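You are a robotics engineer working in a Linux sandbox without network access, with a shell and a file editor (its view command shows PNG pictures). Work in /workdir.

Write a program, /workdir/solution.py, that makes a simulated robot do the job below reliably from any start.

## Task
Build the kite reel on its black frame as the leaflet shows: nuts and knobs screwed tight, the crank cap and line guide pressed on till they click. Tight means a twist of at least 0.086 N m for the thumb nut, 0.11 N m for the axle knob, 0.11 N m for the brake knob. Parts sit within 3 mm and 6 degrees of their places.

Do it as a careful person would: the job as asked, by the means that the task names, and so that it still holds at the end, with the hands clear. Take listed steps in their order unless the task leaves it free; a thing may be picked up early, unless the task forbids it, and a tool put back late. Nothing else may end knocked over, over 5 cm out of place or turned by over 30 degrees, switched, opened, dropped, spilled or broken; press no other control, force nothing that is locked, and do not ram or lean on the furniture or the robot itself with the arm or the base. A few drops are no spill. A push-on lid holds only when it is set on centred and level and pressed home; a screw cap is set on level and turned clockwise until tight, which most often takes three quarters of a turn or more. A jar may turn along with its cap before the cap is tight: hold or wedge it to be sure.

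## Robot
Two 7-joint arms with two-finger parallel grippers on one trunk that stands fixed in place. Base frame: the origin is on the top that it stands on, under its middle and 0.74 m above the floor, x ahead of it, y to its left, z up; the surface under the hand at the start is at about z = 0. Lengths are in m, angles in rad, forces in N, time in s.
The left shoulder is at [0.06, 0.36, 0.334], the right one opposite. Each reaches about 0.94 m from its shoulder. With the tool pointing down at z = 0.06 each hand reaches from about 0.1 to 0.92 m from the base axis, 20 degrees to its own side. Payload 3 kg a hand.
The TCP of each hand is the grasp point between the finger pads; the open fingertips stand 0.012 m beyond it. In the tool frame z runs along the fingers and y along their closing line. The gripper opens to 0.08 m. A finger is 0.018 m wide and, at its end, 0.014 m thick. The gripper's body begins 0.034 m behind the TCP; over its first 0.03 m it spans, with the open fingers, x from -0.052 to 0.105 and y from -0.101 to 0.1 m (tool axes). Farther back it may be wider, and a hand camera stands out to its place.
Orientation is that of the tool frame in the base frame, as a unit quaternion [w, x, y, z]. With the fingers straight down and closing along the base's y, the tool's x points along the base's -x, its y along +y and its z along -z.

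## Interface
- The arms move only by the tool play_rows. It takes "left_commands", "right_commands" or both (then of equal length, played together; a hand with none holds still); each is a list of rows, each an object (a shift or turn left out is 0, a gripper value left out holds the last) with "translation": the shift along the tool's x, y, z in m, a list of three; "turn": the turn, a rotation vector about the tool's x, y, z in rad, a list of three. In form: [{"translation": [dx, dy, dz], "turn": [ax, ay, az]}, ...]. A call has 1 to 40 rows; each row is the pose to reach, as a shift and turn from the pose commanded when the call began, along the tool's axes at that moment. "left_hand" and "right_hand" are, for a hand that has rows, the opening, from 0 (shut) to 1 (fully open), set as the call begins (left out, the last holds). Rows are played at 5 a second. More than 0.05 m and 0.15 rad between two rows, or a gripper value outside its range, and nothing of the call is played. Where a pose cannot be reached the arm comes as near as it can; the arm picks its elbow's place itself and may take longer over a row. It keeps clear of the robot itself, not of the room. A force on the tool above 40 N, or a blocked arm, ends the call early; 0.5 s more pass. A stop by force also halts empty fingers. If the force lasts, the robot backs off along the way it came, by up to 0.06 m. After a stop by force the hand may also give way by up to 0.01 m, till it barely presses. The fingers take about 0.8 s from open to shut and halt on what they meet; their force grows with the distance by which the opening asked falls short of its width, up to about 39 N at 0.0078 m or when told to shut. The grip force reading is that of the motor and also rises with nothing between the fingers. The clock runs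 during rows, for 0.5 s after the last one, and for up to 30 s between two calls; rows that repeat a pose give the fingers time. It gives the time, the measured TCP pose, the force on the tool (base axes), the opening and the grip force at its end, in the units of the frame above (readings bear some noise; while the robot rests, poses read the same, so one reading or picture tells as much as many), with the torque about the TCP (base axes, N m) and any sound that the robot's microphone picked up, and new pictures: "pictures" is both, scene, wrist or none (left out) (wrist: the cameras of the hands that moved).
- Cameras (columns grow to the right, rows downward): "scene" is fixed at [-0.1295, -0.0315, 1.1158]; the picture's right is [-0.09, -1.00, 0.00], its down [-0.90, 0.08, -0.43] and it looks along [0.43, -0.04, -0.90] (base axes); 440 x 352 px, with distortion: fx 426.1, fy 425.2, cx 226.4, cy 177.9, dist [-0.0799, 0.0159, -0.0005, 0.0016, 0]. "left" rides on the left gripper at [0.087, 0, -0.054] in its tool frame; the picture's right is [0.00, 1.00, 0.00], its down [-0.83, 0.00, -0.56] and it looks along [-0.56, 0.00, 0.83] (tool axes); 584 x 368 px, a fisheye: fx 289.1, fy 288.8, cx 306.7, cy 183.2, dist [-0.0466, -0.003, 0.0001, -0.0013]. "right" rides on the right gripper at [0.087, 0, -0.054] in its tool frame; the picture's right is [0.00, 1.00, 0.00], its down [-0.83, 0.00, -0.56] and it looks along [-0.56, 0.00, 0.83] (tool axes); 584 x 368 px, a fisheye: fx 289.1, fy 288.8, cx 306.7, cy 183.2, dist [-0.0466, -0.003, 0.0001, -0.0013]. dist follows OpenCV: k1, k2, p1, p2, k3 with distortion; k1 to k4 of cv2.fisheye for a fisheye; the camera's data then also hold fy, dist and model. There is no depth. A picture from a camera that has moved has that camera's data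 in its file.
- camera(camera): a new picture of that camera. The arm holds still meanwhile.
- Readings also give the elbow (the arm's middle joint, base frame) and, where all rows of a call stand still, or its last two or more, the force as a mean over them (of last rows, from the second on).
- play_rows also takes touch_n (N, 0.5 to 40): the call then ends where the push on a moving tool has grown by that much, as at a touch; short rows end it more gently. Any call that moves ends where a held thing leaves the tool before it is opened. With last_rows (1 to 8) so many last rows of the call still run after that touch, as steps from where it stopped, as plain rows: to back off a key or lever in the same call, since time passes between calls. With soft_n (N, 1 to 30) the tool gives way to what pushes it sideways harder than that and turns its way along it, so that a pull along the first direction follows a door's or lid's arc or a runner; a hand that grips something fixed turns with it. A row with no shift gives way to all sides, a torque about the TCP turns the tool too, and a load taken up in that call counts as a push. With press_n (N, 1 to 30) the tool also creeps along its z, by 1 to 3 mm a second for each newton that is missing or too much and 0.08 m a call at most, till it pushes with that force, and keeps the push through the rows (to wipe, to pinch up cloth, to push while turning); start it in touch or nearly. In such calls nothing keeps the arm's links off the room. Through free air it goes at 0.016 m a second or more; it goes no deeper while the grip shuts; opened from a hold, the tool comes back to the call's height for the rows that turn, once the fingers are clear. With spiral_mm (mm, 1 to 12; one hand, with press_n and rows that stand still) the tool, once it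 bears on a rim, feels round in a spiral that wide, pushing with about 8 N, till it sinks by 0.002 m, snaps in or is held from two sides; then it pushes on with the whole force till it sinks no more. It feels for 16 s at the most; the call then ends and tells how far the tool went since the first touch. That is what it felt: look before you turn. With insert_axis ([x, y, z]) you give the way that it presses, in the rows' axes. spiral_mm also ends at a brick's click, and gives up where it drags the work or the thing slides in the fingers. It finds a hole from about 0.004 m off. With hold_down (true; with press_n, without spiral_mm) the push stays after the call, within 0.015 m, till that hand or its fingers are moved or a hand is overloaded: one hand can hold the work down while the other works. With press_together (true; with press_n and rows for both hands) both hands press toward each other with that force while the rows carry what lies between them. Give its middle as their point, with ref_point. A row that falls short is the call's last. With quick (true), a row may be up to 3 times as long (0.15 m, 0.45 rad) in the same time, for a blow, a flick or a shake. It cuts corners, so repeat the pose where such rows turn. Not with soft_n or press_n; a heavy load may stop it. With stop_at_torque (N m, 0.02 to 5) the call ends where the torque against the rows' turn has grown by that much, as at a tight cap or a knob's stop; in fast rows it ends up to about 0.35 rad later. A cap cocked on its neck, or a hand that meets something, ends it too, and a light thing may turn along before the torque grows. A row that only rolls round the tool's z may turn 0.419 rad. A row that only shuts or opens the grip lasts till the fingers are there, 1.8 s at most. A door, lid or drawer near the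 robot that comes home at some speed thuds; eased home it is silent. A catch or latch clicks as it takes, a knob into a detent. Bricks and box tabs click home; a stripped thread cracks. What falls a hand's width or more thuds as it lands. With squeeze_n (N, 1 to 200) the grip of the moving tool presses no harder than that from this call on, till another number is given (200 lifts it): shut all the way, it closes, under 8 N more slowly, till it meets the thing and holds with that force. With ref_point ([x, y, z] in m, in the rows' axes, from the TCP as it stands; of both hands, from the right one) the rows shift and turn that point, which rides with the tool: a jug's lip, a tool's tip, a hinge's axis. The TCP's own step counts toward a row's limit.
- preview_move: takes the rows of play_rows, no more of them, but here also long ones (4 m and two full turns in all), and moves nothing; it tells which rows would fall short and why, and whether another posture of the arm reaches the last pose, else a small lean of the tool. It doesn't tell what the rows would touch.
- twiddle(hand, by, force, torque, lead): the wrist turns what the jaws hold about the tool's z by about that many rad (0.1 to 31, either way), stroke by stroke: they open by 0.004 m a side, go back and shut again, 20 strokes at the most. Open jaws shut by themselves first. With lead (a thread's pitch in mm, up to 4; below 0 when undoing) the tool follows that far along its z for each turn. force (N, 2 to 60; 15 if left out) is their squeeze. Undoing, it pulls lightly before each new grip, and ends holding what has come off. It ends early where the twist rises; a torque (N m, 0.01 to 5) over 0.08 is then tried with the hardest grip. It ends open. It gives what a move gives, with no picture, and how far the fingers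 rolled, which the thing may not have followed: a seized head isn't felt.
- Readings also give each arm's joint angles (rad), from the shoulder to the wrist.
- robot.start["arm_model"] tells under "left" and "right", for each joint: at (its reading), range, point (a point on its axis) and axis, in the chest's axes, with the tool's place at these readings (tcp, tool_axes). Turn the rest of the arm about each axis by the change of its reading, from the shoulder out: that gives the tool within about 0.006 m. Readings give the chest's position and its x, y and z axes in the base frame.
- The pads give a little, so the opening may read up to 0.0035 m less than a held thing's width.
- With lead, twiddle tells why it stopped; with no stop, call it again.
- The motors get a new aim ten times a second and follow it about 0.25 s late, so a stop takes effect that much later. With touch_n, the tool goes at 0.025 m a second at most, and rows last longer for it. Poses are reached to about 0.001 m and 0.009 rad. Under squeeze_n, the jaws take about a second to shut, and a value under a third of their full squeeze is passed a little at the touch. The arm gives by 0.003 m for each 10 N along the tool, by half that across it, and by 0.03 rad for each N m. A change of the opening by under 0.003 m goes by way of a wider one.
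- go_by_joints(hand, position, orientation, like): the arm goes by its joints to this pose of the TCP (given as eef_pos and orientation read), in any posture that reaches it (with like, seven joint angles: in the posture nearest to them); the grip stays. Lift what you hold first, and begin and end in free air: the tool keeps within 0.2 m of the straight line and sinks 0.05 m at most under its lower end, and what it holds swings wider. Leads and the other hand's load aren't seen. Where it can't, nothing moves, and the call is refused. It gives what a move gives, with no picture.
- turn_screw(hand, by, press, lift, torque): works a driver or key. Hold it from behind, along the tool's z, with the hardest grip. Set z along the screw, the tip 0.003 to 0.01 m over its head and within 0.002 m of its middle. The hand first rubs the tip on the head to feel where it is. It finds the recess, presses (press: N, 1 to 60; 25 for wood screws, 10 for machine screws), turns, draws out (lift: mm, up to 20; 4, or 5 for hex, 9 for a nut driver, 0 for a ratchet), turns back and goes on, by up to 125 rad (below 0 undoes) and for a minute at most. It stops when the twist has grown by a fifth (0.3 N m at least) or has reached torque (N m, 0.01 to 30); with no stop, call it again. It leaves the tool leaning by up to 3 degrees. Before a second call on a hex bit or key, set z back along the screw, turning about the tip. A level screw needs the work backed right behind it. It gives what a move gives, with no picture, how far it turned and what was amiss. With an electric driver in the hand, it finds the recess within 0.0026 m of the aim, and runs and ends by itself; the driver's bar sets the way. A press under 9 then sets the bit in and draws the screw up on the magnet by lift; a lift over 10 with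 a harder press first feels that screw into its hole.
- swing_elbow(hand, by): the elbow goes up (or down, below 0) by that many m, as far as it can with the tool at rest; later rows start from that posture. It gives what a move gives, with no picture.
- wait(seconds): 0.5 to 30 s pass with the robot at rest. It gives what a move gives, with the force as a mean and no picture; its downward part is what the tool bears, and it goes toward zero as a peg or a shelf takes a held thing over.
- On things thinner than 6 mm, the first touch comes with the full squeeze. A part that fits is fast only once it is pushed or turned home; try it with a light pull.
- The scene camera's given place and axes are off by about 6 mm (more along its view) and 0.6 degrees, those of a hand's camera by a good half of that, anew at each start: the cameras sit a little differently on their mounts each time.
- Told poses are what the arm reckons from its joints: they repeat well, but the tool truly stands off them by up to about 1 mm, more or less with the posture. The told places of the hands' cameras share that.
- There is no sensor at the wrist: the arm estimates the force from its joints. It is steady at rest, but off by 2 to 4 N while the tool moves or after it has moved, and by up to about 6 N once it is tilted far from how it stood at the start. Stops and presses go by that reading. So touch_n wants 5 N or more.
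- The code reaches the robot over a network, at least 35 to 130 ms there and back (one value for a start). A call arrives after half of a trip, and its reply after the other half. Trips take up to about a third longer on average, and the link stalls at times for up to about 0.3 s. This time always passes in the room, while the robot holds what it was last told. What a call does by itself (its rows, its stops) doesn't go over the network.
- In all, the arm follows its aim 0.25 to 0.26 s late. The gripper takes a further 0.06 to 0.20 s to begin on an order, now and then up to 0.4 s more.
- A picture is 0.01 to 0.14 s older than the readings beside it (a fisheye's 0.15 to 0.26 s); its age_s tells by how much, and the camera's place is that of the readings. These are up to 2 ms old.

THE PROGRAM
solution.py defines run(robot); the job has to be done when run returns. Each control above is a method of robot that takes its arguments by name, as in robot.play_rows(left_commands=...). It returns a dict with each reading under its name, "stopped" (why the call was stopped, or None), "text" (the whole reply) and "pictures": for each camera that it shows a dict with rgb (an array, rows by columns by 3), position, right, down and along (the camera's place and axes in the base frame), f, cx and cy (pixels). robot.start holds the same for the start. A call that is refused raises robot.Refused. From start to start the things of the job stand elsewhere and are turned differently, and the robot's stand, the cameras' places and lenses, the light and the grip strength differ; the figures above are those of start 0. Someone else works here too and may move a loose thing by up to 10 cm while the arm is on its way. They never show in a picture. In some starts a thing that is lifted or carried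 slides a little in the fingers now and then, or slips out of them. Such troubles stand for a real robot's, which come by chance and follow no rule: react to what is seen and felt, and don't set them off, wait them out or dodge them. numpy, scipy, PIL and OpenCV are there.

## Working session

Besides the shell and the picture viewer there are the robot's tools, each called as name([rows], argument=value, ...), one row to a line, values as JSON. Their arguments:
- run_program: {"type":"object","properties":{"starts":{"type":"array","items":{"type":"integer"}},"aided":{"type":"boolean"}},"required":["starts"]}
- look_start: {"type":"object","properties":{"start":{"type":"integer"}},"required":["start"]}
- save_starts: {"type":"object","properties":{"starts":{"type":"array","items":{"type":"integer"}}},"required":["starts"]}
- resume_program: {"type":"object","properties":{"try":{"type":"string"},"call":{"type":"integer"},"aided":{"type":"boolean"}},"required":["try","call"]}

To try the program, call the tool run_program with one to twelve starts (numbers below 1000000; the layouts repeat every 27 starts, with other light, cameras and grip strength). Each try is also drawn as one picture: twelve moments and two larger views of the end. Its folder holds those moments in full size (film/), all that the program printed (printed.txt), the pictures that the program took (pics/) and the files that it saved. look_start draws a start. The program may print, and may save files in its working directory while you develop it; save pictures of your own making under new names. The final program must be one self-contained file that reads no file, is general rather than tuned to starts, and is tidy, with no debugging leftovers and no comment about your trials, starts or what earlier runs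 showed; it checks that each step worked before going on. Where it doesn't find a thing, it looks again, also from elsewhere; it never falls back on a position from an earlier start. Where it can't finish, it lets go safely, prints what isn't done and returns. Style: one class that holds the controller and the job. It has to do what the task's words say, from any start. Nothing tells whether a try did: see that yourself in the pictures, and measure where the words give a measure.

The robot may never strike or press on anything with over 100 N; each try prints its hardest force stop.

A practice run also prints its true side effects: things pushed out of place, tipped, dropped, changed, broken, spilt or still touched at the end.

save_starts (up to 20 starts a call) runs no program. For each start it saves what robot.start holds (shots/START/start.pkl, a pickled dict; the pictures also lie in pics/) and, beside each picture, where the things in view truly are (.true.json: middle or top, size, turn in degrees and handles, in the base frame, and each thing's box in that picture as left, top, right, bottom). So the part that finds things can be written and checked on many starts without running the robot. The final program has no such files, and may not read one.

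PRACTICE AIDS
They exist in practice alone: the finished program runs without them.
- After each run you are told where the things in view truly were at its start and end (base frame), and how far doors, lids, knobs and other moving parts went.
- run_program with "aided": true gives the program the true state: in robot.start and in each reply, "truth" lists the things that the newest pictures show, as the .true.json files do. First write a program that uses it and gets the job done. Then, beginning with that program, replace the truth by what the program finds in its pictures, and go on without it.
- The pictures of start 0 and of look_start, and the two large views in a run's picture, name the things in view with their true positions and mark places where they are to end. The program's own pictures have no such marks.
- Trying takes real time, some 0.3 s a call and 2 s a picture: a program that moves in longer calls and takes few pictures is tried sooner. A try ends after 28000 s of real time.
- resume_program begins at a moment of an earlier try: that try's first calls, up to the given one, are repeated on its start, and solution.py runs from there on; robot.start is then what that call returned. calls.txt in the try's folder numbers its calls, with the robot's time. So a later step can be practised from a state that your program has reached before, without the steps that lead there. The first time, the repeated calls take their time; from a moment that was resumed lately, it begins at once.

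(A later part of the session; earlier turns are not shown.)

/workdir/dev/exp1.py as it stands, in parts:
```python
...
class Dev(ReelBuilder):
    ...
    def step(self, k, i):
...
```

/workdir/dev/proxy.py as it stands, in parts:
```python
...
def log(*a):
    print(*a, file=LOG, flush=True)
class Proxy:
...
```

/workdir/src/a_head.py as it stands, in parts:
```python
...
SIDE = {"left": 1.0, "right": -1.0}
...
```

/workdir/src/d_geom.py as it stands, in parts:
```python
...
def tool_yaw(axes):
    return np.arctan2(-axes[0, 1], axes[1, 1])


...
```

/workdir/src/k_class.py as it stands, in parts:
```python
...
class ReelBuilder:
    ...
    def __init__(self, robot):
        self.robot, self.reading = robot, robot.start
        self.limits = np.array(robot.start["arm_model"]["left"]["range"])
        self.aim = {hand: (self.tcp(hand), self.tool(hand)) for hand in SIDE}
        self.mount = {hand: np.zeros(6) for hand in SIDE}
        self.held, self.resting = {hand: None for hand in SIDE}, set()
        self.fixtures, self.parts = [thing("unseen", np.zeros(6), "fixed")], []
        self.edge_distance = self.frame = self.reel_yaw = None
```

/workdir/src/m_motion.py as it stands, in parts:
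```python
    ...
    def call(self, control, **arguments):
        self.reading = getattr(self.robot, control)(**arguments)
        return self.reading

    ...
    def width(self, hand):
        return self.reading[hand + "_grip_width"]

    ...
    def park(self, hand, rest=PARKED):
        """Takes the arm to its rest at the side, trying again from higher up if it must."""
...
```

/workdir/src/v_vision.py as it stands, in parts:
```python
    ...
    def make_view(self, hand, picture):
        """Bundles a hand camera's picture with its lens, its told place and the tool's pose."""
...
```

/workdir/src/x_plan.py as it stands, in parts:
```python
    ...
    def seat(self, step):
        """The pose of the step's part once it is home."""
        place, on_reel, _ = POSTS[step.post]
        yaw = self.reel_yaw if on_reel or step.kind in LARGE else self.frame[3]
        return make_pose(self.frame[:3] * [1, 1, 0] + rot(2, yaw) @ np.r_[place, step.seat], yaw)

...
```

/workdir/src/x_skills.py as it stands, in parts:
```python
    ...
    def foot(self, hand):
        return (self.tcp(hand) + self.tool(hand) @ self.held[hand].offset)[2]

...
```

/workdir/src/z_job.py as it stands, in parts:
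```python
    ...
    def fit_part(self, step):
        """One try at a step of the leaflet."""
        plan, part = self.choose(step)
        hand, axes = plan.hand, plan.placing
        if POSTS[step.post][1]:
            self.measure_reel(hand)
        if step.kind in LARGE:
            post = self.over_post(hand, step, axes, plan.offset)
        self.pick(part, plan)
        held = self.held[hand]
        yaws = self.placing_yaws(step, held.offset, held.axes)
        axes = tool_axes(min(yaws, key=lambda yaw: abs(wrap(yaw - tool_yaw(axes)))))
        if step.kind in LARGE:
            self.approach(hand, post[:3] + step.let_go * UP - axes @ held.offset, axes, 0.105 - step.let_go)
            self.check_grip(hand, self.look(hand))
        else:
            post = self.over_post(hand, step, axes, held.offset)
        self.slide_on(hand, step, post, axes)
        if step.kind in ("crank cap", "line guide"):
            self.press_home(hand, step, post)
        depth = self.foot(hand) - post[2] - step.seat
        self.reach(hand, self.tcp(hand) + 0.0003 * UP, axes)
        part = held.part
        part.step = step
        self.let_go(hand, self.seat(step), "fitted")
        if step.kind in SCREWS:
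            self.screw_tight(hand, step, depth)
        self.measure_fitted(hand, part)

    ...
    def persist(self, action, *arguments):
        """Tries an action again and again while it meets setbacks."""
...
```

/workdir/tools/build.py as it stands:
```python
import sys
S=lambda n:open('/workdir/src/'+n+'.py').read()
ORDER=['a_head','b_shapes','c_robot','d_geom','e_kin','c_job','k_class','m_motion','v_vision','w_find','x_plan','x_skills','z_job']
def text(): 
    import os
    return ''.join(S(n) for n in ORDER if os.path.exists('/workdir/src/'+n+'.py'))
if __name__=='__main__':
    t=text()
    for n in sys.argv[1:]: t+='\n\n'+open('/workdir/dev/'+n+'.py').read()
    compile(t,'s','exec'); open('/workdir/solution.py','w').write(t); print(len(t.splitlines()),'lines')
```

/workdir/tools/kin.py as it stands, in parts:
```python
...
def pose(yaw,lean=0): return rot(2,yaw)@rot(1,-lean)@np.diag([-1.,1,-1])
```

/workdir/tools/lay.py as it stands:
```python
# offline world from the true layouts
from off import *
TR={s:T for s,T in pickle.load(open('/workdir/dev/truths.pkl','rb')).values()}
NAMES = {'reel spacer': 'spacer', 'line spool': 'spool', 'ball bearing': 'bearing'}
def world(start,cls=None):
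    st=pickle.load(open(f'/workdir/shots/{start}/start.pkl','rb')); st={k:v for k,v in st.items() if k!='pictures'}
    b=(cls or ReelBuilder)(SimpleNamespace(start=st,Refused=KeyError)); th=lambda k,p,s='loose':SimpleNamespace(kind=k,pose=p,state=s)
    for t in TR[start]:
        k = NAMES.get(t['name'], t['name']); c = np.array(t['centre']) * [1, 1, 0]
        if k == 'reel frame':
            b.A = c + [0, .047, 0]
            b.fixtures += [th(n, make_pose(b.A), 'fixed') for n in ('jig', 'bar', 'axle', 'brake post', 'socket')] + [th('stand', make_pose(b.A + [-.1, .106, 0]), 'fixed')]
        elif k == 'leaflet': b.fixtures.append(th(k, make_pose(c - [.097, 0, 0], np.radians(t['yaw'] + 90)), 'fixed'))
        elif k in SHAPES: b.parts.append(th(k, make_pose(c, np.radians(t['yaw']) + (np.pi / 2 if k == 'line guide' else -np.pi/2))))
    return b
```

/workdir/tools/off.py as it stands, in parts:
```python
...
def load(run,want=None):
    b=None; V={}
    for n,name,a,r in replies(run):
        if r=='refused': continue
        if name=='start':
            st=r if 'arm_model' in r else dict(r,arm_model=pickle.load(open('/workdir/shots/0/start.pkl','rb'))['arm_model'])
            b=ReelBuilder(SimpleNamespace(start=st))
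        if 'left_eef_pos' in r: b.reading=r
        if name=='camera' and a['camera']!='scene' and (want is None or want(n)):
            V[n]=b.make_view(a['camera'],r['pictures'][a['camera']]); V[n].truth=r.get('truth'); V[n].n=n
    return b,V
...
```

```bash
cd /workdir; cat dev/exp1.py; cat tools/plantest.py tools/sv.py; ls runs/025_start1; cat runs/025_start1/calls.txt | head -5; python3 - <<'E'
import pickle
T=pickle.load(open('dev/truths.pkl','rb'))
print(list(T.items())[0])
E
```

```text
RESUME = '/workdir/runs/017_start0/state6.pkl'
STOP = 13
import time
GRIPS = {"spacer": (.022, .002), "studded flange": (.034, .013), "bearing": (.022, .003), "spool": (.013, .015), "crank flange": (.034, .006),
         "thumb nut": (.019, .006), "axle knob": (.030, .007), "crank grip": (.020, .018), "crank cap": (.016, .003), "brake knob": (.026, .007), "line guide": (.022, .024)}
NAMES = {'reel spacer': 'spacer', 'line spool': 'spool', 'ball bearing': 'bearing'}
FRAME = np.vstack([SHAPES[k] for k in ('jig', 'axle', 'brake post', 'socket')])
def height(kind): return SHAPES[kind][:, 5].max()
class Dev(ReelBuilder):
    def look(self, hand, tag=''):
        self.call('wait', seconds=0.5)
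        r = self.robot.camera(camera=hand); self.truth = r.get('truth', [])
        self.tags[self.robot.n] = tag
        for t in self.truth:
            k = NAMES.get(t['name'], t['name']); c = np.array(t['centre']) * [1, 1, 0]; P = [p for p in self.parts if p.kind == k and p.state == 'loose']
            if P and t['foot_top_z'][0] < .002 and not any(self.held.values()):
                p = min(P, key=lambda p: np.linalg.norm(p.pose[:3] - c))
                if np.linalg.norm(p.pose[:3] - c) > .008: log('MOVED', k); p.pose = make_pose(c, np.radians(t['yaw']) + (np.pi / 2 if k == 'line guide' else 0)); self.moved = True
        return self.make_view(hand, r['pictures'][hand])
    def thing(self, kind, pose, state='loose'): return SimpleNamespace(kind=kind, pose=pose, state=state)
    def setup(self):
        T = pickle.load(open('/workdir/dev/truth0.pkl', 'rb'))
        for t in T:
            k = NAMES.get(t['name'], t['name']); c = np.array(t['centre']) * [1, 1, 0]
            if k == 'reel frame':
                self.A = c + [0, .047, 0]
                self.fixtures += [self.thing(n, make_pose(self.A), 'fixed') for n in ('jig', 'bar', 'axle', 'brake post', 'socket')] + [self.thing('stand', make_pose(self.A + [-.1, .106, 0]), 'fixed')]
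            elif k == 'leaflet': self.fixtures.append(self.thing(k, make_pose(c - [.097, 0, 0], np.radians(t['yaw'] + 90)), 'fixed'))
            else:
                p = self.thing(k, make_pose(c, np.radians(t['yaw']) + (np.pi / 2 if k == 'line guide' else 0))); self.parts.append(p)
        for h in SIDE: self.rise(h, .33)
        for h in sorted(SIDE, key=lambda h: -SIDE[h] * self.tcp(h)[1]): self.park(h)
        for h, s in SIDE.items():
            views = []
            for d, yaw, l in [((0, 0, .19), 0, 0), ((0.02, 0, .125), 0, 0), ((0, 0, .125), -s * np.pi / 2, 0), ((0, 0, .15), np.pi, 0), ((0, 0, .125), s * np.pi / 2, 0), ((0.01, 0, .14), 0, -.4)]:
                assert self.travel(h, self.A + d, tool_axes(yaw, l)); views.append(self.look(h, 'cal'))
            pose = make_pose(self.A); M = []; cover = [SHAPES['bar']]
            for v in views:
                p, _ = self.best_pose(v, FRAME, pose_grid(pose, .014, .001), cover)
                p, w = self.fit([v], FRAME, p, [.01, .01, .004, .02, .01, .01], cover, 4.)
                M.append(self.match(v, FRAME, p, 1.5, cover))
            sp = [.02, .02, .0005, .05, .002, .002]; ms = [.005] * 3 + [.01] * 3; prior = pose.copy()
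            for sc in (8, 3, 1): pose, self.mount[h], w = self.solve(M, pose, prior, sp, sc, ms)
            for k in range(3):
                M = [self.match(v, FRAME, pose, 1.5, cover) for v in views]
                pose, self.mount[h], w = self.solve(M, pose, prior, sp, .6, ms)
            self.frame[h] = pose; log(h, (pose - prior) * 1000, self.mount[h] * 1000, w)
    def pick(self, part):
        k = part.kind; h = 'left' if part.pose[1] > self.A[1] + .05 and k != 'spool' else 'right'; h = getattr(self, 'force', h); w, tips = GRIPS[k]; S = SHAPES[k]; H = height(k)
        rnd = k not in ('studded flange', 'crank flange', 'line guide')
        self.park(OTHER[h]); self.set_opening(h, .08)
        views = []
        for yaw in (SIDE[h] * -np.pi / 2, 0):
            if self.travel(h, part.pose[:3] + UP * (H + .06) + np.array([.05, -.04, .03]) * (k == 'spool'), tool_axes(yaw + np.pi * (k == 'spool'))): views.append(self.look(h, k))
        if self.__dict__.pop('moved', 0): return self.pick(part)
        pose = part.pose
        if 'flange' in k:
            G = np.tile(pose, (181, 1)); G[:, 3] += np.radians(np.arange(-90, 91) * 2)
            sc = [self.best_pose(views[-1], S[2:], g[None], [S[:2]])[1] for g in G]; pose = G[np.argmax(sc)]; log('yaw vs truth', np.degrees(pose[3] - part.pose[3]))
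        pose, worth = self.fit(views, S, pose, [.003, .003, .0005, 0 if rnd else .1, 0, 0], reach=4.); log(k, h, 'fit', (pose - part.pose) * 1000, round(worth, 2)); part.pose = pose
        op = w + .014; pts = self.obstacles(part); room = cKDTree(self.obstacles()); best = None
        yaws = np.arange(-12, 12) * np.pi / 12 if rnd else pose[3] + {'studded flange': np.arange(6) * np.pi / 3, 'crank flange': np.arange(2) * np.pi, 'line guide': np.array([.5, 1.5]) * np.pi}[k]
        for lean, yaw in product((0, -.2, -.35, .3), yaws):
            if best and lean and not best[4]: break
            R = tool_axes(yaw, lean); side = R[:, 1] * .0515 * (k == 'spool'); p = pose[:3] * [1, 1, 0] + UP * (tips + FINGERTIP) + side
            if lean: p = pose[:3] * [1, 1, 0] + UP * (.001 + .009 * abs(np.sin(lean))) - R[:, 2] * FINGERTIP; side = (p - pose[:3]) * [1, 1, 0]
            gap = self.hand_gap(p, R, op, pts); f = self.posture(h, p, R, room)
            if f and gap > .003:
                sc = min(gap, .012) * 100 - f[1] - .1 * abs(wrap(yaw))
                if best is None or sc > best[0]: best = sc, p, R, side, lean
        _, p, R, side, lean = best; log('  grasp lean', lean)
        self.set_opening(h, op)
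        assert self.travel(h, np.r_[p[:2], H + .03], R); views.append(self.look(h, k))
        if self.__dict__.pop('moved', 0): return self.pick(part)
        pose, worth = self.fit(views[-1:], S, pose, [.002, .002, .0003, 0 if rnd else .1, 0, 0]); p = np.r_[pose[:2] + side[:2], p[2]]
        self.settle(h, np.r_[p[:2], H + .03], R)
        self.shift(h, UP * (p[2] - self.tcp(h)[2]), step=.02, touch_n=10)
        views.append(self.look(h, k))
        pose, worth = self.fit(views[-2:], S, pose, [.002, .002, .001, 0 if rnd else .1, 0, 0]); log('  at grasp', (pose[:3] - self.tcp(h)) @ self.tool(h) * 1000, round(worth, 2), 'tcp z', self.tcp(h)[2])
        self.set_opening(h, 0); log('  width', self.width(h), self.reading[h + '_finger_force'], self.reading[h + '_ft_force'])
        T = views[-1].tool
        self.held[h] = SimpleNamespace(part=part, offset=(pose[:3] - self.tcp(h)) @ T, axes=T.T @ pose_axes(pose)); part.state = 'held'
        self.shift(h, UP * .02, step=.005); self.shift(h, UP * (TRAVEL_HEIGHT - self.tcp(h)[2]), step=.02)
        if self.width(h) < w / 2:
            log('  LOST'); self.held[h] = None; part.state = 'loose'; self.shift(h, np.zeros(3)); return self.pick(part)
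        self.inhand(h)
        if lean:
            spot = np.array([.42, -.32, 0]); assert self.travel(h, spot + UP * .01 - R @ self.held[h].offset, R); self.down(h, -.003, 6)
            self.set_opening(h, op); part.pose = make_pose(spot); part.state = 'loose'; self.held[h] = None; self.rise(h, .1); return self.pick(part)
        return h
    def heldpose(self, h, v):
        H = self.held[h]; R = v.tool @ H.axes; e = Rotation.from_matrix(R).as_euler('XYZ')
        return np.r_[v.tcp + v.tool @ H.offset, e[2], e[0], e[1]]
    def inhand(self, h):
        v = self.look(h, 'held'); H = self.held[h]; k = H.part.kind; p0 = self.heldpose(h, v)
        p, w = self.fit([v], SHAPES[k], p0, [.0005, .001, .0002, .02 if k in ('studded flange', 'crank flange') else 0, .001, .001], past_load=False)
        H.offset = (p[:3] - v.tcp) @ v.tool; H.axes = v.tool.T @ pose_axes(p); log('  in hand', H.offset * 1000, (p - p0) * 1000, round(w, 2), 'F', self.reading[h + '_ft_force'])
        return v
    def over(self, h, xy, z, yaw, roll_room=.15):
        R = tool_axes(yaw); H = self.held[h]
        assert self.travel(h, np.r_[xy[:2], z + .01] - R @ H.offset, R, roll_room)
        self.inhand(h)
        p = np.r_[xy[:2], z] - R @ H.offset
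        self.move(h, p, R); self.settle(h, p, R); log('  settled', (self.tcp(h) - p) * 1000)
    def save(self, i): pickle.dump((i, self.robot.n, {a: v for a, v in self.__dict__.items() if a not in ('robot', 'reading')}), open(f'state{i}.pkl', 'wb')); log('saved', i, self.robot.n)
    def aimat(self, h, xy, z, yaw, S, roll_room=.15, tyaw=0.):
        R = tool_axes(yaw); H = self.held[h]; p = np.r_[xy[:2], z + .014] - R @ H.offset
        assert self.travel(h, p + heading(yaw) * .05 + UP * .025, R, roll_room); v1 = self.inhand(h)
        self.move(h, p + UP * .025, R); self.move(h, p, R); v2 = self.inhand(h)
        pose = make_pose(np.r_[xy[:2], 0], tyaw); pose, sc = self.best_pose(v1, S, pose_grid(pose, .006, .0005))
        for vs in ([v1], [v2], [v1, v2]):
            q, w = self.fit(vs, S, pose, [.003, .003, .001 if len(vs) > 1 else 0, 0, 0, 0]); log('  target', (q[:3] - np.r_[xy[:2], 0]) @ R * 1000, round(w, 2))
        xy = q[:3] * [1, 1, 0]; p = np.r_[xy[:2], z] - R @ H.offset
        self.move(h, p, R); self.settle(h, p, R); log('  settled', (self.tcp(h) - p) * 1000)
        return xy
    def foot(self, h): return (self.tcp(h) + self.tool(h) @ self.held[h].offset)[2]
    def down(self, h, z, n=8):
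        self.shift(h, UP * (z - self.foot(h)), step=.003, touch_n=n, rest=2); log('  down to', z, 'foot', round(self.foot(h) * 1000, 1))
    def sink(self, h, z):
        for a in range(3):
            self.down(h, z - .002, 6)
            if self.foot(h) < z + .002: return
            self.shift(h, np.zeros(3), rest=1, press_n=10, spiral_mm=2 + a); log('  spiral foot', round(self.foot(h) * 1000, 1))
            if self.foot(h) < z + .002: return
    def release(self, h, pose):
        H = self.held[h]; self.set_opening(h, GRIPS[H.part.kind][0] + .008); H.part.state = 'fitted'; H.part.pose = pose; self.held[h] = None
        self.shift(h, UP * .04); self.set_opening(h, .08); self.after(h, H.part.kind)
    def after(self, h, k):
        self.look(h, 'after ' + k); self.rise(h, TRAVEL_HEIGHT); self.look(h, 'after ' + k)
        for t in self.truth:
            if NAMES.get(t['name'], t['name']) in (k, 'reel frame') and np.hypot(*(np.array(t['centre']) - self.A)[:2]) < .12 and t['centre'][2] > .02: log('  TRUTH', t['name'], t['centre'], t['foot_top_z'], t['yaw'], t['tilt'])
    def reelyaw(self, h):
        P = [p for p in self.parts if p.state == 'fitted' and 'flange' in p.kind]; P.sort(key=lambda p: p.pose[2]); top = P[-1]
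        assert self.travel(h, self.frame[h][:3] + UP * .16, tool_axes(0)); v = self.look(h, 'reel')
        S = moved(SHAPES['studded flange'][3:], z=.03); cover = [moved(SHAPES[p.kind], z=p.pose[2]) for p in self.parts if p.state == 'fitted' and p.kind in ('crank flange', 'studded flange')]
        if top.kind == 'crank flange': S = np.vstack([S, moved(SHAPES['crank flange'][3:4], z=.06)])
        p = make_pose(self.frame[h][:3] * [1, 1, 0], self.yaw); p, _ = self.best_pose(v, S, pose_grid(p, 0, 1, .2, .01), cover)
        p, w = self.fit([v], S, p, [.0005, .0005, .0005, .05, 0, 0], cover); log('  reel yaw', np.degrees([self.yaw, p[3]]), (p[:3] - self.frame[h][:3]) * 1000, round(w, 2)); self.yaw = p[3]
    def captest(self):
        h = 'right'; F = [p for p in self.parts if p.kind == 'crank flange'][0]; xy = F.pose[:3] + CRANK_RADIUS * heading(F.pose[3] - np.pi / 2)
        for k in ('crank grip', 'crank cap'):
            part = [p for p in self.parts if p.kind == k][0]; self.force = h; self.pick(part)
            xy = self.aimat(h, xy, .05, 0., np.array([[0, 0, .0034, 0, .004 if k == 'crank grip' else .038, .046]]))
            if k == 'crank grip': self.sink(h, .004); self.release(h, make_pose(xy + UP * .004))
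            else:
                for n in (6, 10, 14, 18, 24, 30):
                    self.down(h, .034, n)
                    if 'click' in self.reading['text']: break
                    self.shift(h, UP * .001)
                self.release(h, make_pose(xy + UP * .038))
            log([t for t in self.truth if t['name'] == k])
    def step(self, k, i):
        part = [p for p in self.parts if p.kind == k and p.state == 'loose'][0]
        h = 'left' if part.pose[1] > self.A[1] + .05 and k != 'spool' else 'right'
        if k in ('crank flange', 'thumb nut') or i == 11.5: self.reelyaw(h)
        h = self.pick(part); A = self.frame[h][:3] * [1, 1, 0]; H = self.held[h]
        room = cKDTree(self.obstacles())
        def choose(xy, z, yaws):
            c = [(f[1] + .1 * abs(wrap(y)), y) for y in yaws if (f := self.posture(h, np.r_[xy[:2], z] - tool_axes(y) @ H.offset, tool_axes(y), room))]
            return min(c)[1]
        rel = np.arctan2(*(tool_axes(0) @ H.axes)[[1, 0], 0])
        if k == 'spacer': self.over(h, A, .093, 0); self.sink(h, .044); self.release(h, make_pose(A + UP * .02))
        if k == 'studded flange':
            self.yaw = np.pi; self.over(h, A, .093, choose(A, .1, np.pi - rel + np.arange(3) * 2 * np.pi / 3)); self.sink(h, .031); self.release(h, make_pose(A + UP * .03, self.yaw))
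        if k == 'bearing':
            z = .043 if i < 4 else .069; self.over(h, A, .093, 0); self.sink(h, z + .003); self.release(h, make_pose(A + UP * z))
        if k == 'spool': self.over(h, A, .093, 0); self.sink(h, .034); self.release(h, make_pose(A + UP * .034))
        if k == 'crank flange':
            self.over(h, A, .093, self.yaw - rel); self.sink(h, .06); self.release(h, make_pose(A + UP * .06, self.yaw))
        if k in ('thumb nut', 'axle knob', 'brake knob'):
            a = self.yaw + STUD_ANGLES[(i - 6) % 3]
            xy, top, seat, yaws, lead = {'thumb nut': (A + STUD_RADIUS * heading(a), .074, .064, [a + np.pi / 4, a + np.pi * 5 / 4], .8), 'axle knob': (A, .09, .078, [0, .7], 1.), 'brake knob': (A + [0, -.0862, 0], .078, .066, [0, .7], 1.)}[k]
            yaw = choose(xy, .1, yaws); S = {'thumb nut': np.array([[0, 0, .0025, 0, .064, .0732]]), 'axle knob': moved(SHAPES['axle'][1:]), 'brake knob': moved(SHAPES['brake post'], y=.0862)}[k]
            xy = self.aimat(h, xy, top + .004, yaw, S, 1.5)
            self.down(h, seat, 6); self.look(h, 'on thread'); self.save(i + .5)
            if self.foot(h) > top - .0025: self.shift(h, np.zeros(3), rest=1, press_n=8, spiral_mm=2); log('  spiral foot', round(self.foot(h) * 1000, 1)); self.shift(h, UP * .002)
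            p = self.tcp(h) + UP * .0003; self.move(h, p, tool_axes(yaw)); t0 = time.time(); w = GRIPS[k][0]
            def rep(n):
                self.look(h, 'twiddled'); log('  n', n, round(time.time() - t0), self.reading['time'], self.reading[h + '_ft_force'], [(t['centre'], t['foot_top_z'], t['yaw']) for t in self.truth if t['name'] in (k, 'crank flange') and t['centre'][2] > .04])
            def roll(by, wait, **kw):
                rows = [{'turn': [0, 0, by * s]} for s in [0] * wait + [.25, .5, .75, 1]]
                self.call('play_rows', **{h + '_commands': rows}, **kw)
            for n in range(23):
                roll(1.5, 5, squeeze_n=10, **{h + '_hand': 0.}); roll(-1.5, 4, **{h + '_hand': (w + .008) / .08})
            rep(n); p = p - UP * .004
            def tz(): return self.reading[h + '_ft_torque'][2]
            for n in range(12):
                self.move(h, p, tool_axes(yaw)); self.shift(h, np.zeros(3), rest=4, squeeze_n=200, **{h + '_hand': 0.}); t = tz()
                r = self.call('play_rows', **{h + '_commands': [{'turn': [0, 0, .1 * j]} for j in range(1, 16)]}, stop_at_torque=.22); self.took_aim(h)
                log('   slow', n, t, tz(), 'rolled', round(wrap(yaw - np.arctan2(-self.tool(h)[1, 0], -self.tool(h)[0, 0])), 2))
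                if r['stopped']: break
                self.set_opening(h, w + .008)
            log('   rest', [self.call('wait', seconds=.5)[h + '_ft_torque'][2] for _ in range(5)]); rep(n)
            for m in range(1):
                self.set_opening(h, w + .008); t = tz(); self.move(h, p, tool_axes(yaw)); self.shift(h, np.zeros(3), rest=4, **{h + '_hand': 0.}); L = []; C = False
                for j in range(8):
                    r = self.call('play_rows', **{h + '_commands': [{'turn': [0, 0, .04]}]}); L.append(tz()); C |= 'crack' in r['text']
                    if j % 8 == 7: rep(round(wrap(yaw - np.arctan2(-self.tool(h)[1, 0], -self.tool(h)[0, 0])), 2))
                self.took_aim(h); log('   curve', t, L)
                if C: break
            self.release(h, make_pose(xy + UP * seat))
        if k in ('crank grip', 'crank cap'):
            xy = A + CRANK_RADIUS * heading(self.yaw); xy = self.aimat(h, xy, .11, choose(xy, .1, [self.yaw, self.yaw + np.pi]), np.array([[0, 0, .0034, 0, .064 if k == 'crank grip' else .098, .106]]))
            if k == 'crank grip': self.sink(h, .064); self.release(h, make_pose(xy + UP * .064))
            else:
                for n in (6, 12, 20, 30): 
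                    self.down(h, .094, n)
                    if 'click' in self.reading['text']: break
                self.release(h, make_pose(xy + UP * .098))
        if k == 'line guide':
            xy = A + [0, .0922, 0]; xy = self.aimat(h, xy, .037, -np.pi / 2, moved(SHAPES['socket'], y=-.0922))
            for n in (6, 10, 14, 18, 24, 30):
                self.down(h, .014, n)
                if 'click' in self.reading['text']: break
                self.shift(h, UP * .001)
            self.release(h, make_pose(xy + UP * .02))
ORDER = ['spacer', 'studded flange', 'bearing', 'spool', 'crank flange', 'bearing', 'thumb nut', 'thumb nut', 'thumb nut', 'axle knob', 'crank grip', 'crank cap', 'brake knob', 'line guide']
def run(robot):
    b = Dev(Proxy(robot)); b.tags = {}
    v = pickle.load(open('/workdir/dev/truths.pkl', 'rb')).get(tuple(robot.start['pictures']['scene']['position']), (54,))[0]
    b.setup(); b.yaw = 0
    if v == 27: b.parts.sort(key=lambda p: abs(p.pose[1] + .5))
    if v == 54:
        for k, xy in (('crank grip', (.40, .0)), ):
            pass
    try:
        for i in {0: (13,), 27: (9,), 54: (0.5,)}[v]:
            if i == .5: b.captest(); continue
            k = ORDER[i]; log('== step', i, k, 'call', b.robot.n, 't', b.reading['time'], time.ctime())
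            try: b.step(k, i)
            except (TypeError, AssertionError, ValueError) as e: log('FAILED', repr(e))
        for h in SIDE: b.park(h)
    finally:
        pickle.dump(b.tags, open('tags.pkl', 'wb'))
from lay import *
import time
from sv import survey, STARTS
def full_truth():
    D={}
    for s,T in TR.items():
        for t in T: D.setdefault(s%27,{}).setdefault((t['name'],round(t['centre'][0],2),round(t['centre'][1],2)),t)
    for s in STARTS:
        for t in survey(s)[2]: D[s].setdefault((t['name'],round(t['centre'][0],2),round(t['centre'][1],2)),t)
    return {s:list(d.values()) for s,d in D.items()}
import os
if not os.path.exists('/workdir/dev/layouts.pkl'): pickle.dump(full_truth(),open('/workdir/dev/layouts.pkl','wb'))
TR.update(pickle.load(open('/workdir/dev/layouts.pkl','rb')))
def prep(s):
    b=world(s); b.fixtures.pop(0); b.frame=make_pose(b.A); b.reel_yaw=np.pi
    b.fixtures.sort(key=lambda f:(FRAME_KINDS+('stand','leaflet')).index(f.kind))
    y=TABLE_GRID[...,1]-b.A[1]; x=TABLE_GRID[...,0]
    b.edge_distance=np.maximum(0,np.min([y+.65,.65-y,x+.08,b.A[0]+.42-x],0))
    for h in SIDE: b.reading=dict(b.reading,**{h+'_joint angles':PARKED.tolist()})
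    return b
def desc(p,pl): return f'{p.kind}({p.pose[0]:.2f},{p.pose[1]:.2f})'+(f'{pl.hand[0]}{pl.lean:+.2f} c{pl.cost:.1f}' if pl else ' NONE')
if __name__=='__main__':
  for s in map(int,sys.argv[1:]):
    b=prep(s); t0=time.time(); out=[]; n=len(b.parts)
    pts=b.obstacles(b.fixtures+b.whole_reel())
    for p in b.loose():
        if p.kind not in LARGE+('spacer',) and distance(p.pose,b.frame)<.2 and not b.plan_grip(p,points=pts):
            pl=b.plan_grip(p,leans=LEANS); out.append('PRE '+desc(p,pl))
            if pl: b.forget(p)
    for st in STEPS:
        P=b.loose(st.kind); f=thing(st.kind,b.seat(st),'fitted',step=st)
        if P:
            o=[(pl,p) for p in P if (pl:=b.plan_grip(p,st))]
            if o:
                pl,p=min(o,key=lambda e:e[0].cost)
                if pl.cost>3: out.append('ok '+desc(p,pl))
            else:
                p=P[0]; out.append(desc(p,b.plan_grip(p,leans=LEANS)))
            b.forget(p)
        b.parts.append(f)
    print(s,n,'; '.join(out),f'[{time.time()-t0:.0f}s]',flush=True)
from lay import *
STARTS=[1,2,6,7,8,11,14,15,16,17,19,22]
def survey(s):
    b,V=load(f'025_start{s}'); T={}
    for v in V.values():
        for t in v.truth: T[(t['name'],round(t['centre'][0],2),round(t['centre'][1],2))]=t
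    return b,list(V.values()),list(T.values())
calls.txt
film
film.png
log.txt
pics
printed.txt
replies.pkl
solution.py
1 0.8 s play_rows
2 1.7 s play_rows
3 4.2 s go_by_joints
4 6.4 s go_by_joints
5 8.7 s go_by_joints
((np.float64(-0.1295), np.float64(-0.0315), np.float64(1.1158)), (0, [{'name': 'reel spacer', 'centre': [0.451, -0.102, 0.005], 'size': [0.022, 0.022, 0.01], 'yaw': -179.0, 'tilt': 0, 'foot_top_z': [0.0, 0.01], 'box': [232, 157, 239, 165]}, {'name': 'studded flange', 'centre': [0.429, 0.158, 0.022], 'size': [0.14, 0.14, 0.044], 'yaw': -86.0, 'tilt': 0, 'foot_top_z': [0.0, 0.044], 'box': [124, 154, 172, 198]}, {'name': 'line spool', 'centre': [0.254, 0.297, 0.013], 'size': [0.116, 0.114, 0.026], 'yaw': -49.0, 'tilt': 0, 'foot_top_z': [0.0, 0.026], 'box': [74, 213, 120, 257]}, {'name': 'crank flange', 'centre': [0.42, -0.374, 0.023], 'size': [0.14, 0.14, 0.046], 'yaw': 40.0, 'tilt': 0, 'foot_top_z': [0.0, 0.046], 'box': [305, 143, 353, 186]}, {'name': 'ball bearing', 'centre': [0.445, 0.366, 0.004], 'size': [0.022, 0.022, 0.007], 'yaw': -153.0, 'tilt': 0, 'foot_top_z': [0.0, 0.007], 'box': [73, 172, 82, 180]}, {'name': 'ball bearing', 'centre': [0.497, -0.064, 0.004], 'size': [0.022, 0.022, 0.007], 'yaw': 21.0, 'tilt': 0, 'foot_top_z': [0.0, 0.007], 'box': [218, 145, 226, 152]}, {'name': 'crank grip', 'centre': [0.244, -0.064, 0.017], 'size': [0.02, 0.02, 0.034], 'yaw': -37.0, 'tilt': 0, 'foot_top_z': [0.0, 0.034], 'box': [226, 222, 233, 232]}, {'name': 'thumb nut', 'centre': [0.25, -0.182, 0.009], 'size': [0.019, 0.019, 0.017], 'yaw': 112.0, 'tilt': 0, 'foot_top_z': [0.0, 0.017], 'box': [268, 219, 276, 227]}, {'name': 'thumb nut', 'centre': [0.408, -0.221, 0.009], 'size': [0.019, 0.019, 0.017], 'yaw': -7.0, 'tilt': 0, 'foot_top_z': [0.0, 0.017], 'box': [275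, 167, 282, 174]}, {'name': 'thumb nut', 'centre': [0.409, -0.514, 0.009], 'size': [0.019, 0.019, 0.017], 'yaw': -22.0, 'tilt': 0, 'foot_top_z': [0.0, 0.017], 'box': [372, 159, 381, 167]}, {'name': 'axle knob', 'centre': [0.527, -0.573, 0.01], 'size': [0.03, 0.03, 0.02], 'yaw': -166.0, 'tilt': 0, 'foot_top_z': [0.0, 0.02], 'box': [381, 121, 392, 132]}, {'name': 'brake knob', 'centre': [0.332, -0.597, 0.011], 'size': [0.04, 0.04, 0.022], 'yaw': -93.0, 'tilt': 0, 'foot_top_z': [0.0, 0.022]}, {'name': 'crank cap', 'centre': [0.224, 0.156, 0.006], 'size': [0.016, 0.016, 0.012], 'yaw': 74.0, 'tilt': 0, 'foot_top_z': [0.0, 0.012], 'box': [146, 239, 152, 246]}, {'name': 'line guide', 'centre': [0.228, -0.108, 0.02], 'size': [0.012, 0.022, 0.04], 'yaw': 159.0, 'tilt': 0, 'foot_top_z': [0.0, 0.04], 'box': [242, 227, 251, 235]}, {'name': 'leaflet', 'centre': [0.646, -0.096, 0.133], 'size': [0.42, 0.193, 0.265], 'yaw': -90.0, 'tilt': 0, 'foot_top_z': [0.0, 0.265], 'box': [147, 29, 306, 138]}, {'name': 'reel frame', 'centre': [0.335, -0.107, 0.048], 'size': [0.306, 0.028, 0.084], 'yaw': -90.0, 'tilt': 0, 'foot_top_z': [0.006, 0.09], 'box': [187, 185, 296, 205]}]))
```

View /workdir/start0/pics/000_scene.png

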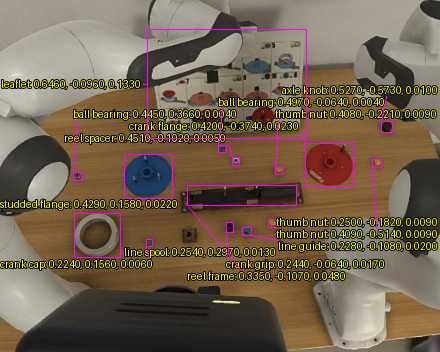

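```bash
cd /workdir; cat > dev/full.py <<'E'
import time, traceback
NAMES = {'reel spacer': 'spacer', 'line spool': 'spool', 'ball bearing': 'bearing'}
exec(open('/workdir/dev/conf.py').read())
class Dev(ReelBuilder):
    def look(self, hand):
        self.call('wait', seconds=0.5)
        r = self.robot.camera(camera=hand); self.truth = r.get('truth', []) or []
        v = self.make_view(hand, r['pictures'][hand]); v.n = self.robot.n
        return v
    def true(self, kind, pose):
        T = [t for t in self.truth if NAMES.get(t['name'], t['name']) == kind]
        return min(T, key=lambda t: np.linalg.norm(np.array(t['centre']) - pose[:3]), default=None)
    def at(self): return f"#{self.robot.n} t{self.reading['time']:.0f} r{time.time() - self.t0:.0f}"
    def calibrate(self, hand):
        super().calibrate(hand); t = self.true('reel frame', self.frame)
        log('calibrated', hand, self.mount[hand] * 1000, self.frame * 1000, t and (t['centre'], t['yaw']), self.at())
    def get_ready(self):
        super().get_ready()
        log('ready', [f.kind for f in self.fixtures[5:]], [(p.kind, *(p.pose[:2] * 1000).round().astype(int).tolist(), round(p.trust, 1)) for p in self.parts], self.at())
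    def pick(self, part, plan):
        log(' pick', part.kind, part.pose[:4] * 1000, plan.hand, 'yaw', round(np.degrees(tool_yaw(plan.axes))), 'lean', plan.lean, 'open', round(plan.opening, 3), self.at())
        super().pick(part, plan); h = self.held[plan.hand]; t = self.true(part.kind, h.part.pose)
        log('  held', h.part.pose[:4] * 1000, t and (t['centre'], t['yaw']), 'offset', h.offset * 1000, 'seen', h.seen * 1000, 'w', h.width, self.at())
    def fit(self, views, solids, pose, spread, *a, **k):
        p, w = super().fit(views, solids, pose, spread, *a, **k)
        log('    fit', sys._getframe(1).f_code.co_name, [getattr(v, 'n', 0) for v in views], (p - pose)[:4] * 1000, round(w, 2))
        return p, w
    def seen_in_hand(self, view):
        o, w = super().seen_in_hand(view); t = self.true(view.held.part.kind, view.tcp)
        log('    in hand', o * 1000, t and ((np.array(t['centre']) - view.tcp) @ view.tool * 1000, t['tilt']))
        return o, w
    def measure_post(self, views, step):
        p = super().measure_post(views, step); log('  post', step.post, (p - self.seat(step) * [1, 1, 0, 1, 0, 0])[:4] * 1000, self.at()); return p
    def measure_reel(self, hand):
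        super().measure_reel(hand); t = self.true('studded flange', self.frame); u = self.true('crank flange', self.frame)
        log('  reel', hand, self.frame[:2] * 1000, round(np.degrees(self.reel_yaw), 1), [(t['centre'], t['yaw'] - 90) for t in (t, u) if t and t['centre'][2] > .04], self.at())
    def lower(self, hand, height, force=6):
        super().lower(hand, height, force); log('  lower to', round(height * 1000, 1), 'foot', round(self.foot(hand) * 1000, 1))
    def put_aside(self, hand):
        log(' put aside', self.at()); super().put_aside(hand)
    def search(self, kind):
        log(' search', kind, self.at()); super().search(kind)
    def set_opening(self, hand, opening):
        before = self.reading[hand + '_ft_torque'][2], self.width(hand)
        super().set_opening(hand, opening)
        if sys._getframe(1).f_code.co_name == 'screw_tight': self.twists.append(round(before[0] - self.reading[hand + '_ft_torque'][2], 2))
    def screw_tight(self, hand, step, *a):
        self.twists = []
        try: super().screw_tight(hand, step, *a)
        finally: log('  twists', self.twists, self.at())
    def measure_fitted(self, hand, part):
        r = super().measure_fitted(hand, part); t = self.true(part.kind, part.pose)
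        log('  fitted', part.kind, np.array(r) * 1000, part.pose[:3] * 1000, t and (t['centre'], t['foot_top_z'], t['yaw'], t['tilt']), self.at())
        return r
    def fit_part(self, step):
        log('== step', STEPS.index(step) if step.kind != 'bearing' else step.seat, step.kind, self.at())
        return super().fit_part(step)
    def recover(self):
        self.setbacks += 1
        if self.setbacks > MAX_SETBACKS: raise LookupError('dev limit')
        super().recover()
    def save(self, i):
        d = {a: v for a, v in self.__dict__.items() if a not in ('robot', 'reading')}
        d['parts'] = [SimpleNamespace(**{**vars(p), 'view': SimpleNamespace(time=p.view.time)}) if hasattr(p, 'view') else p for p in d['parts']]
        pickle.dump((i, self.robot.n, d), open(f'state{i}.pkl', 'wb')); log('saved', i, self.robot.n)
def print(*a): log('!!', *a, traceback.format_exc().splitlines()[-3].strip()[:60] if sys.exc_info()[0] else '')
def run(robot):
    first = 0
    if RESUME:
        first, n, d = pickle.load(open(RESUME, 'rb'))
        robot.start['arm_model'] = pickle.load(open('/workdir/shots/0/start.pkl', 'rb'))['arm_model']
        b = Dev(Proxy(robot, n)); b.__dict__.update(d)
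    else: b = Dev(Proxy(robot))
    b.t0 = time.time(); b.setbacks = 0; b.truth = []; i = -1
    try:
        if not RESUME:
            b.get_ready(); b.save(-1)
        if first <= 0: b.persist(b.make_room)
        for i in range(max(first, 0), STOP):
            b.save(i); b.setbacks = 0
            b.persist(b.fit_part, STEPS[i])
        b.save(STOP)
        for h in SIDE: b.park(h)
        sys.stdout.write('done ' + b.at() + '\n')
    except Exception as e:
        log(traceback.format_exc()); sys.stdout.write(f'FAILED step {i} {e!r} {b.at()}\n')
E
cat > dev/conf.py <<'E'
RESUME, STOP, MAX_SETBACKS = None, 6, 3
E
python3 tools/build.py proxy full
```

```text
1556 lines
```

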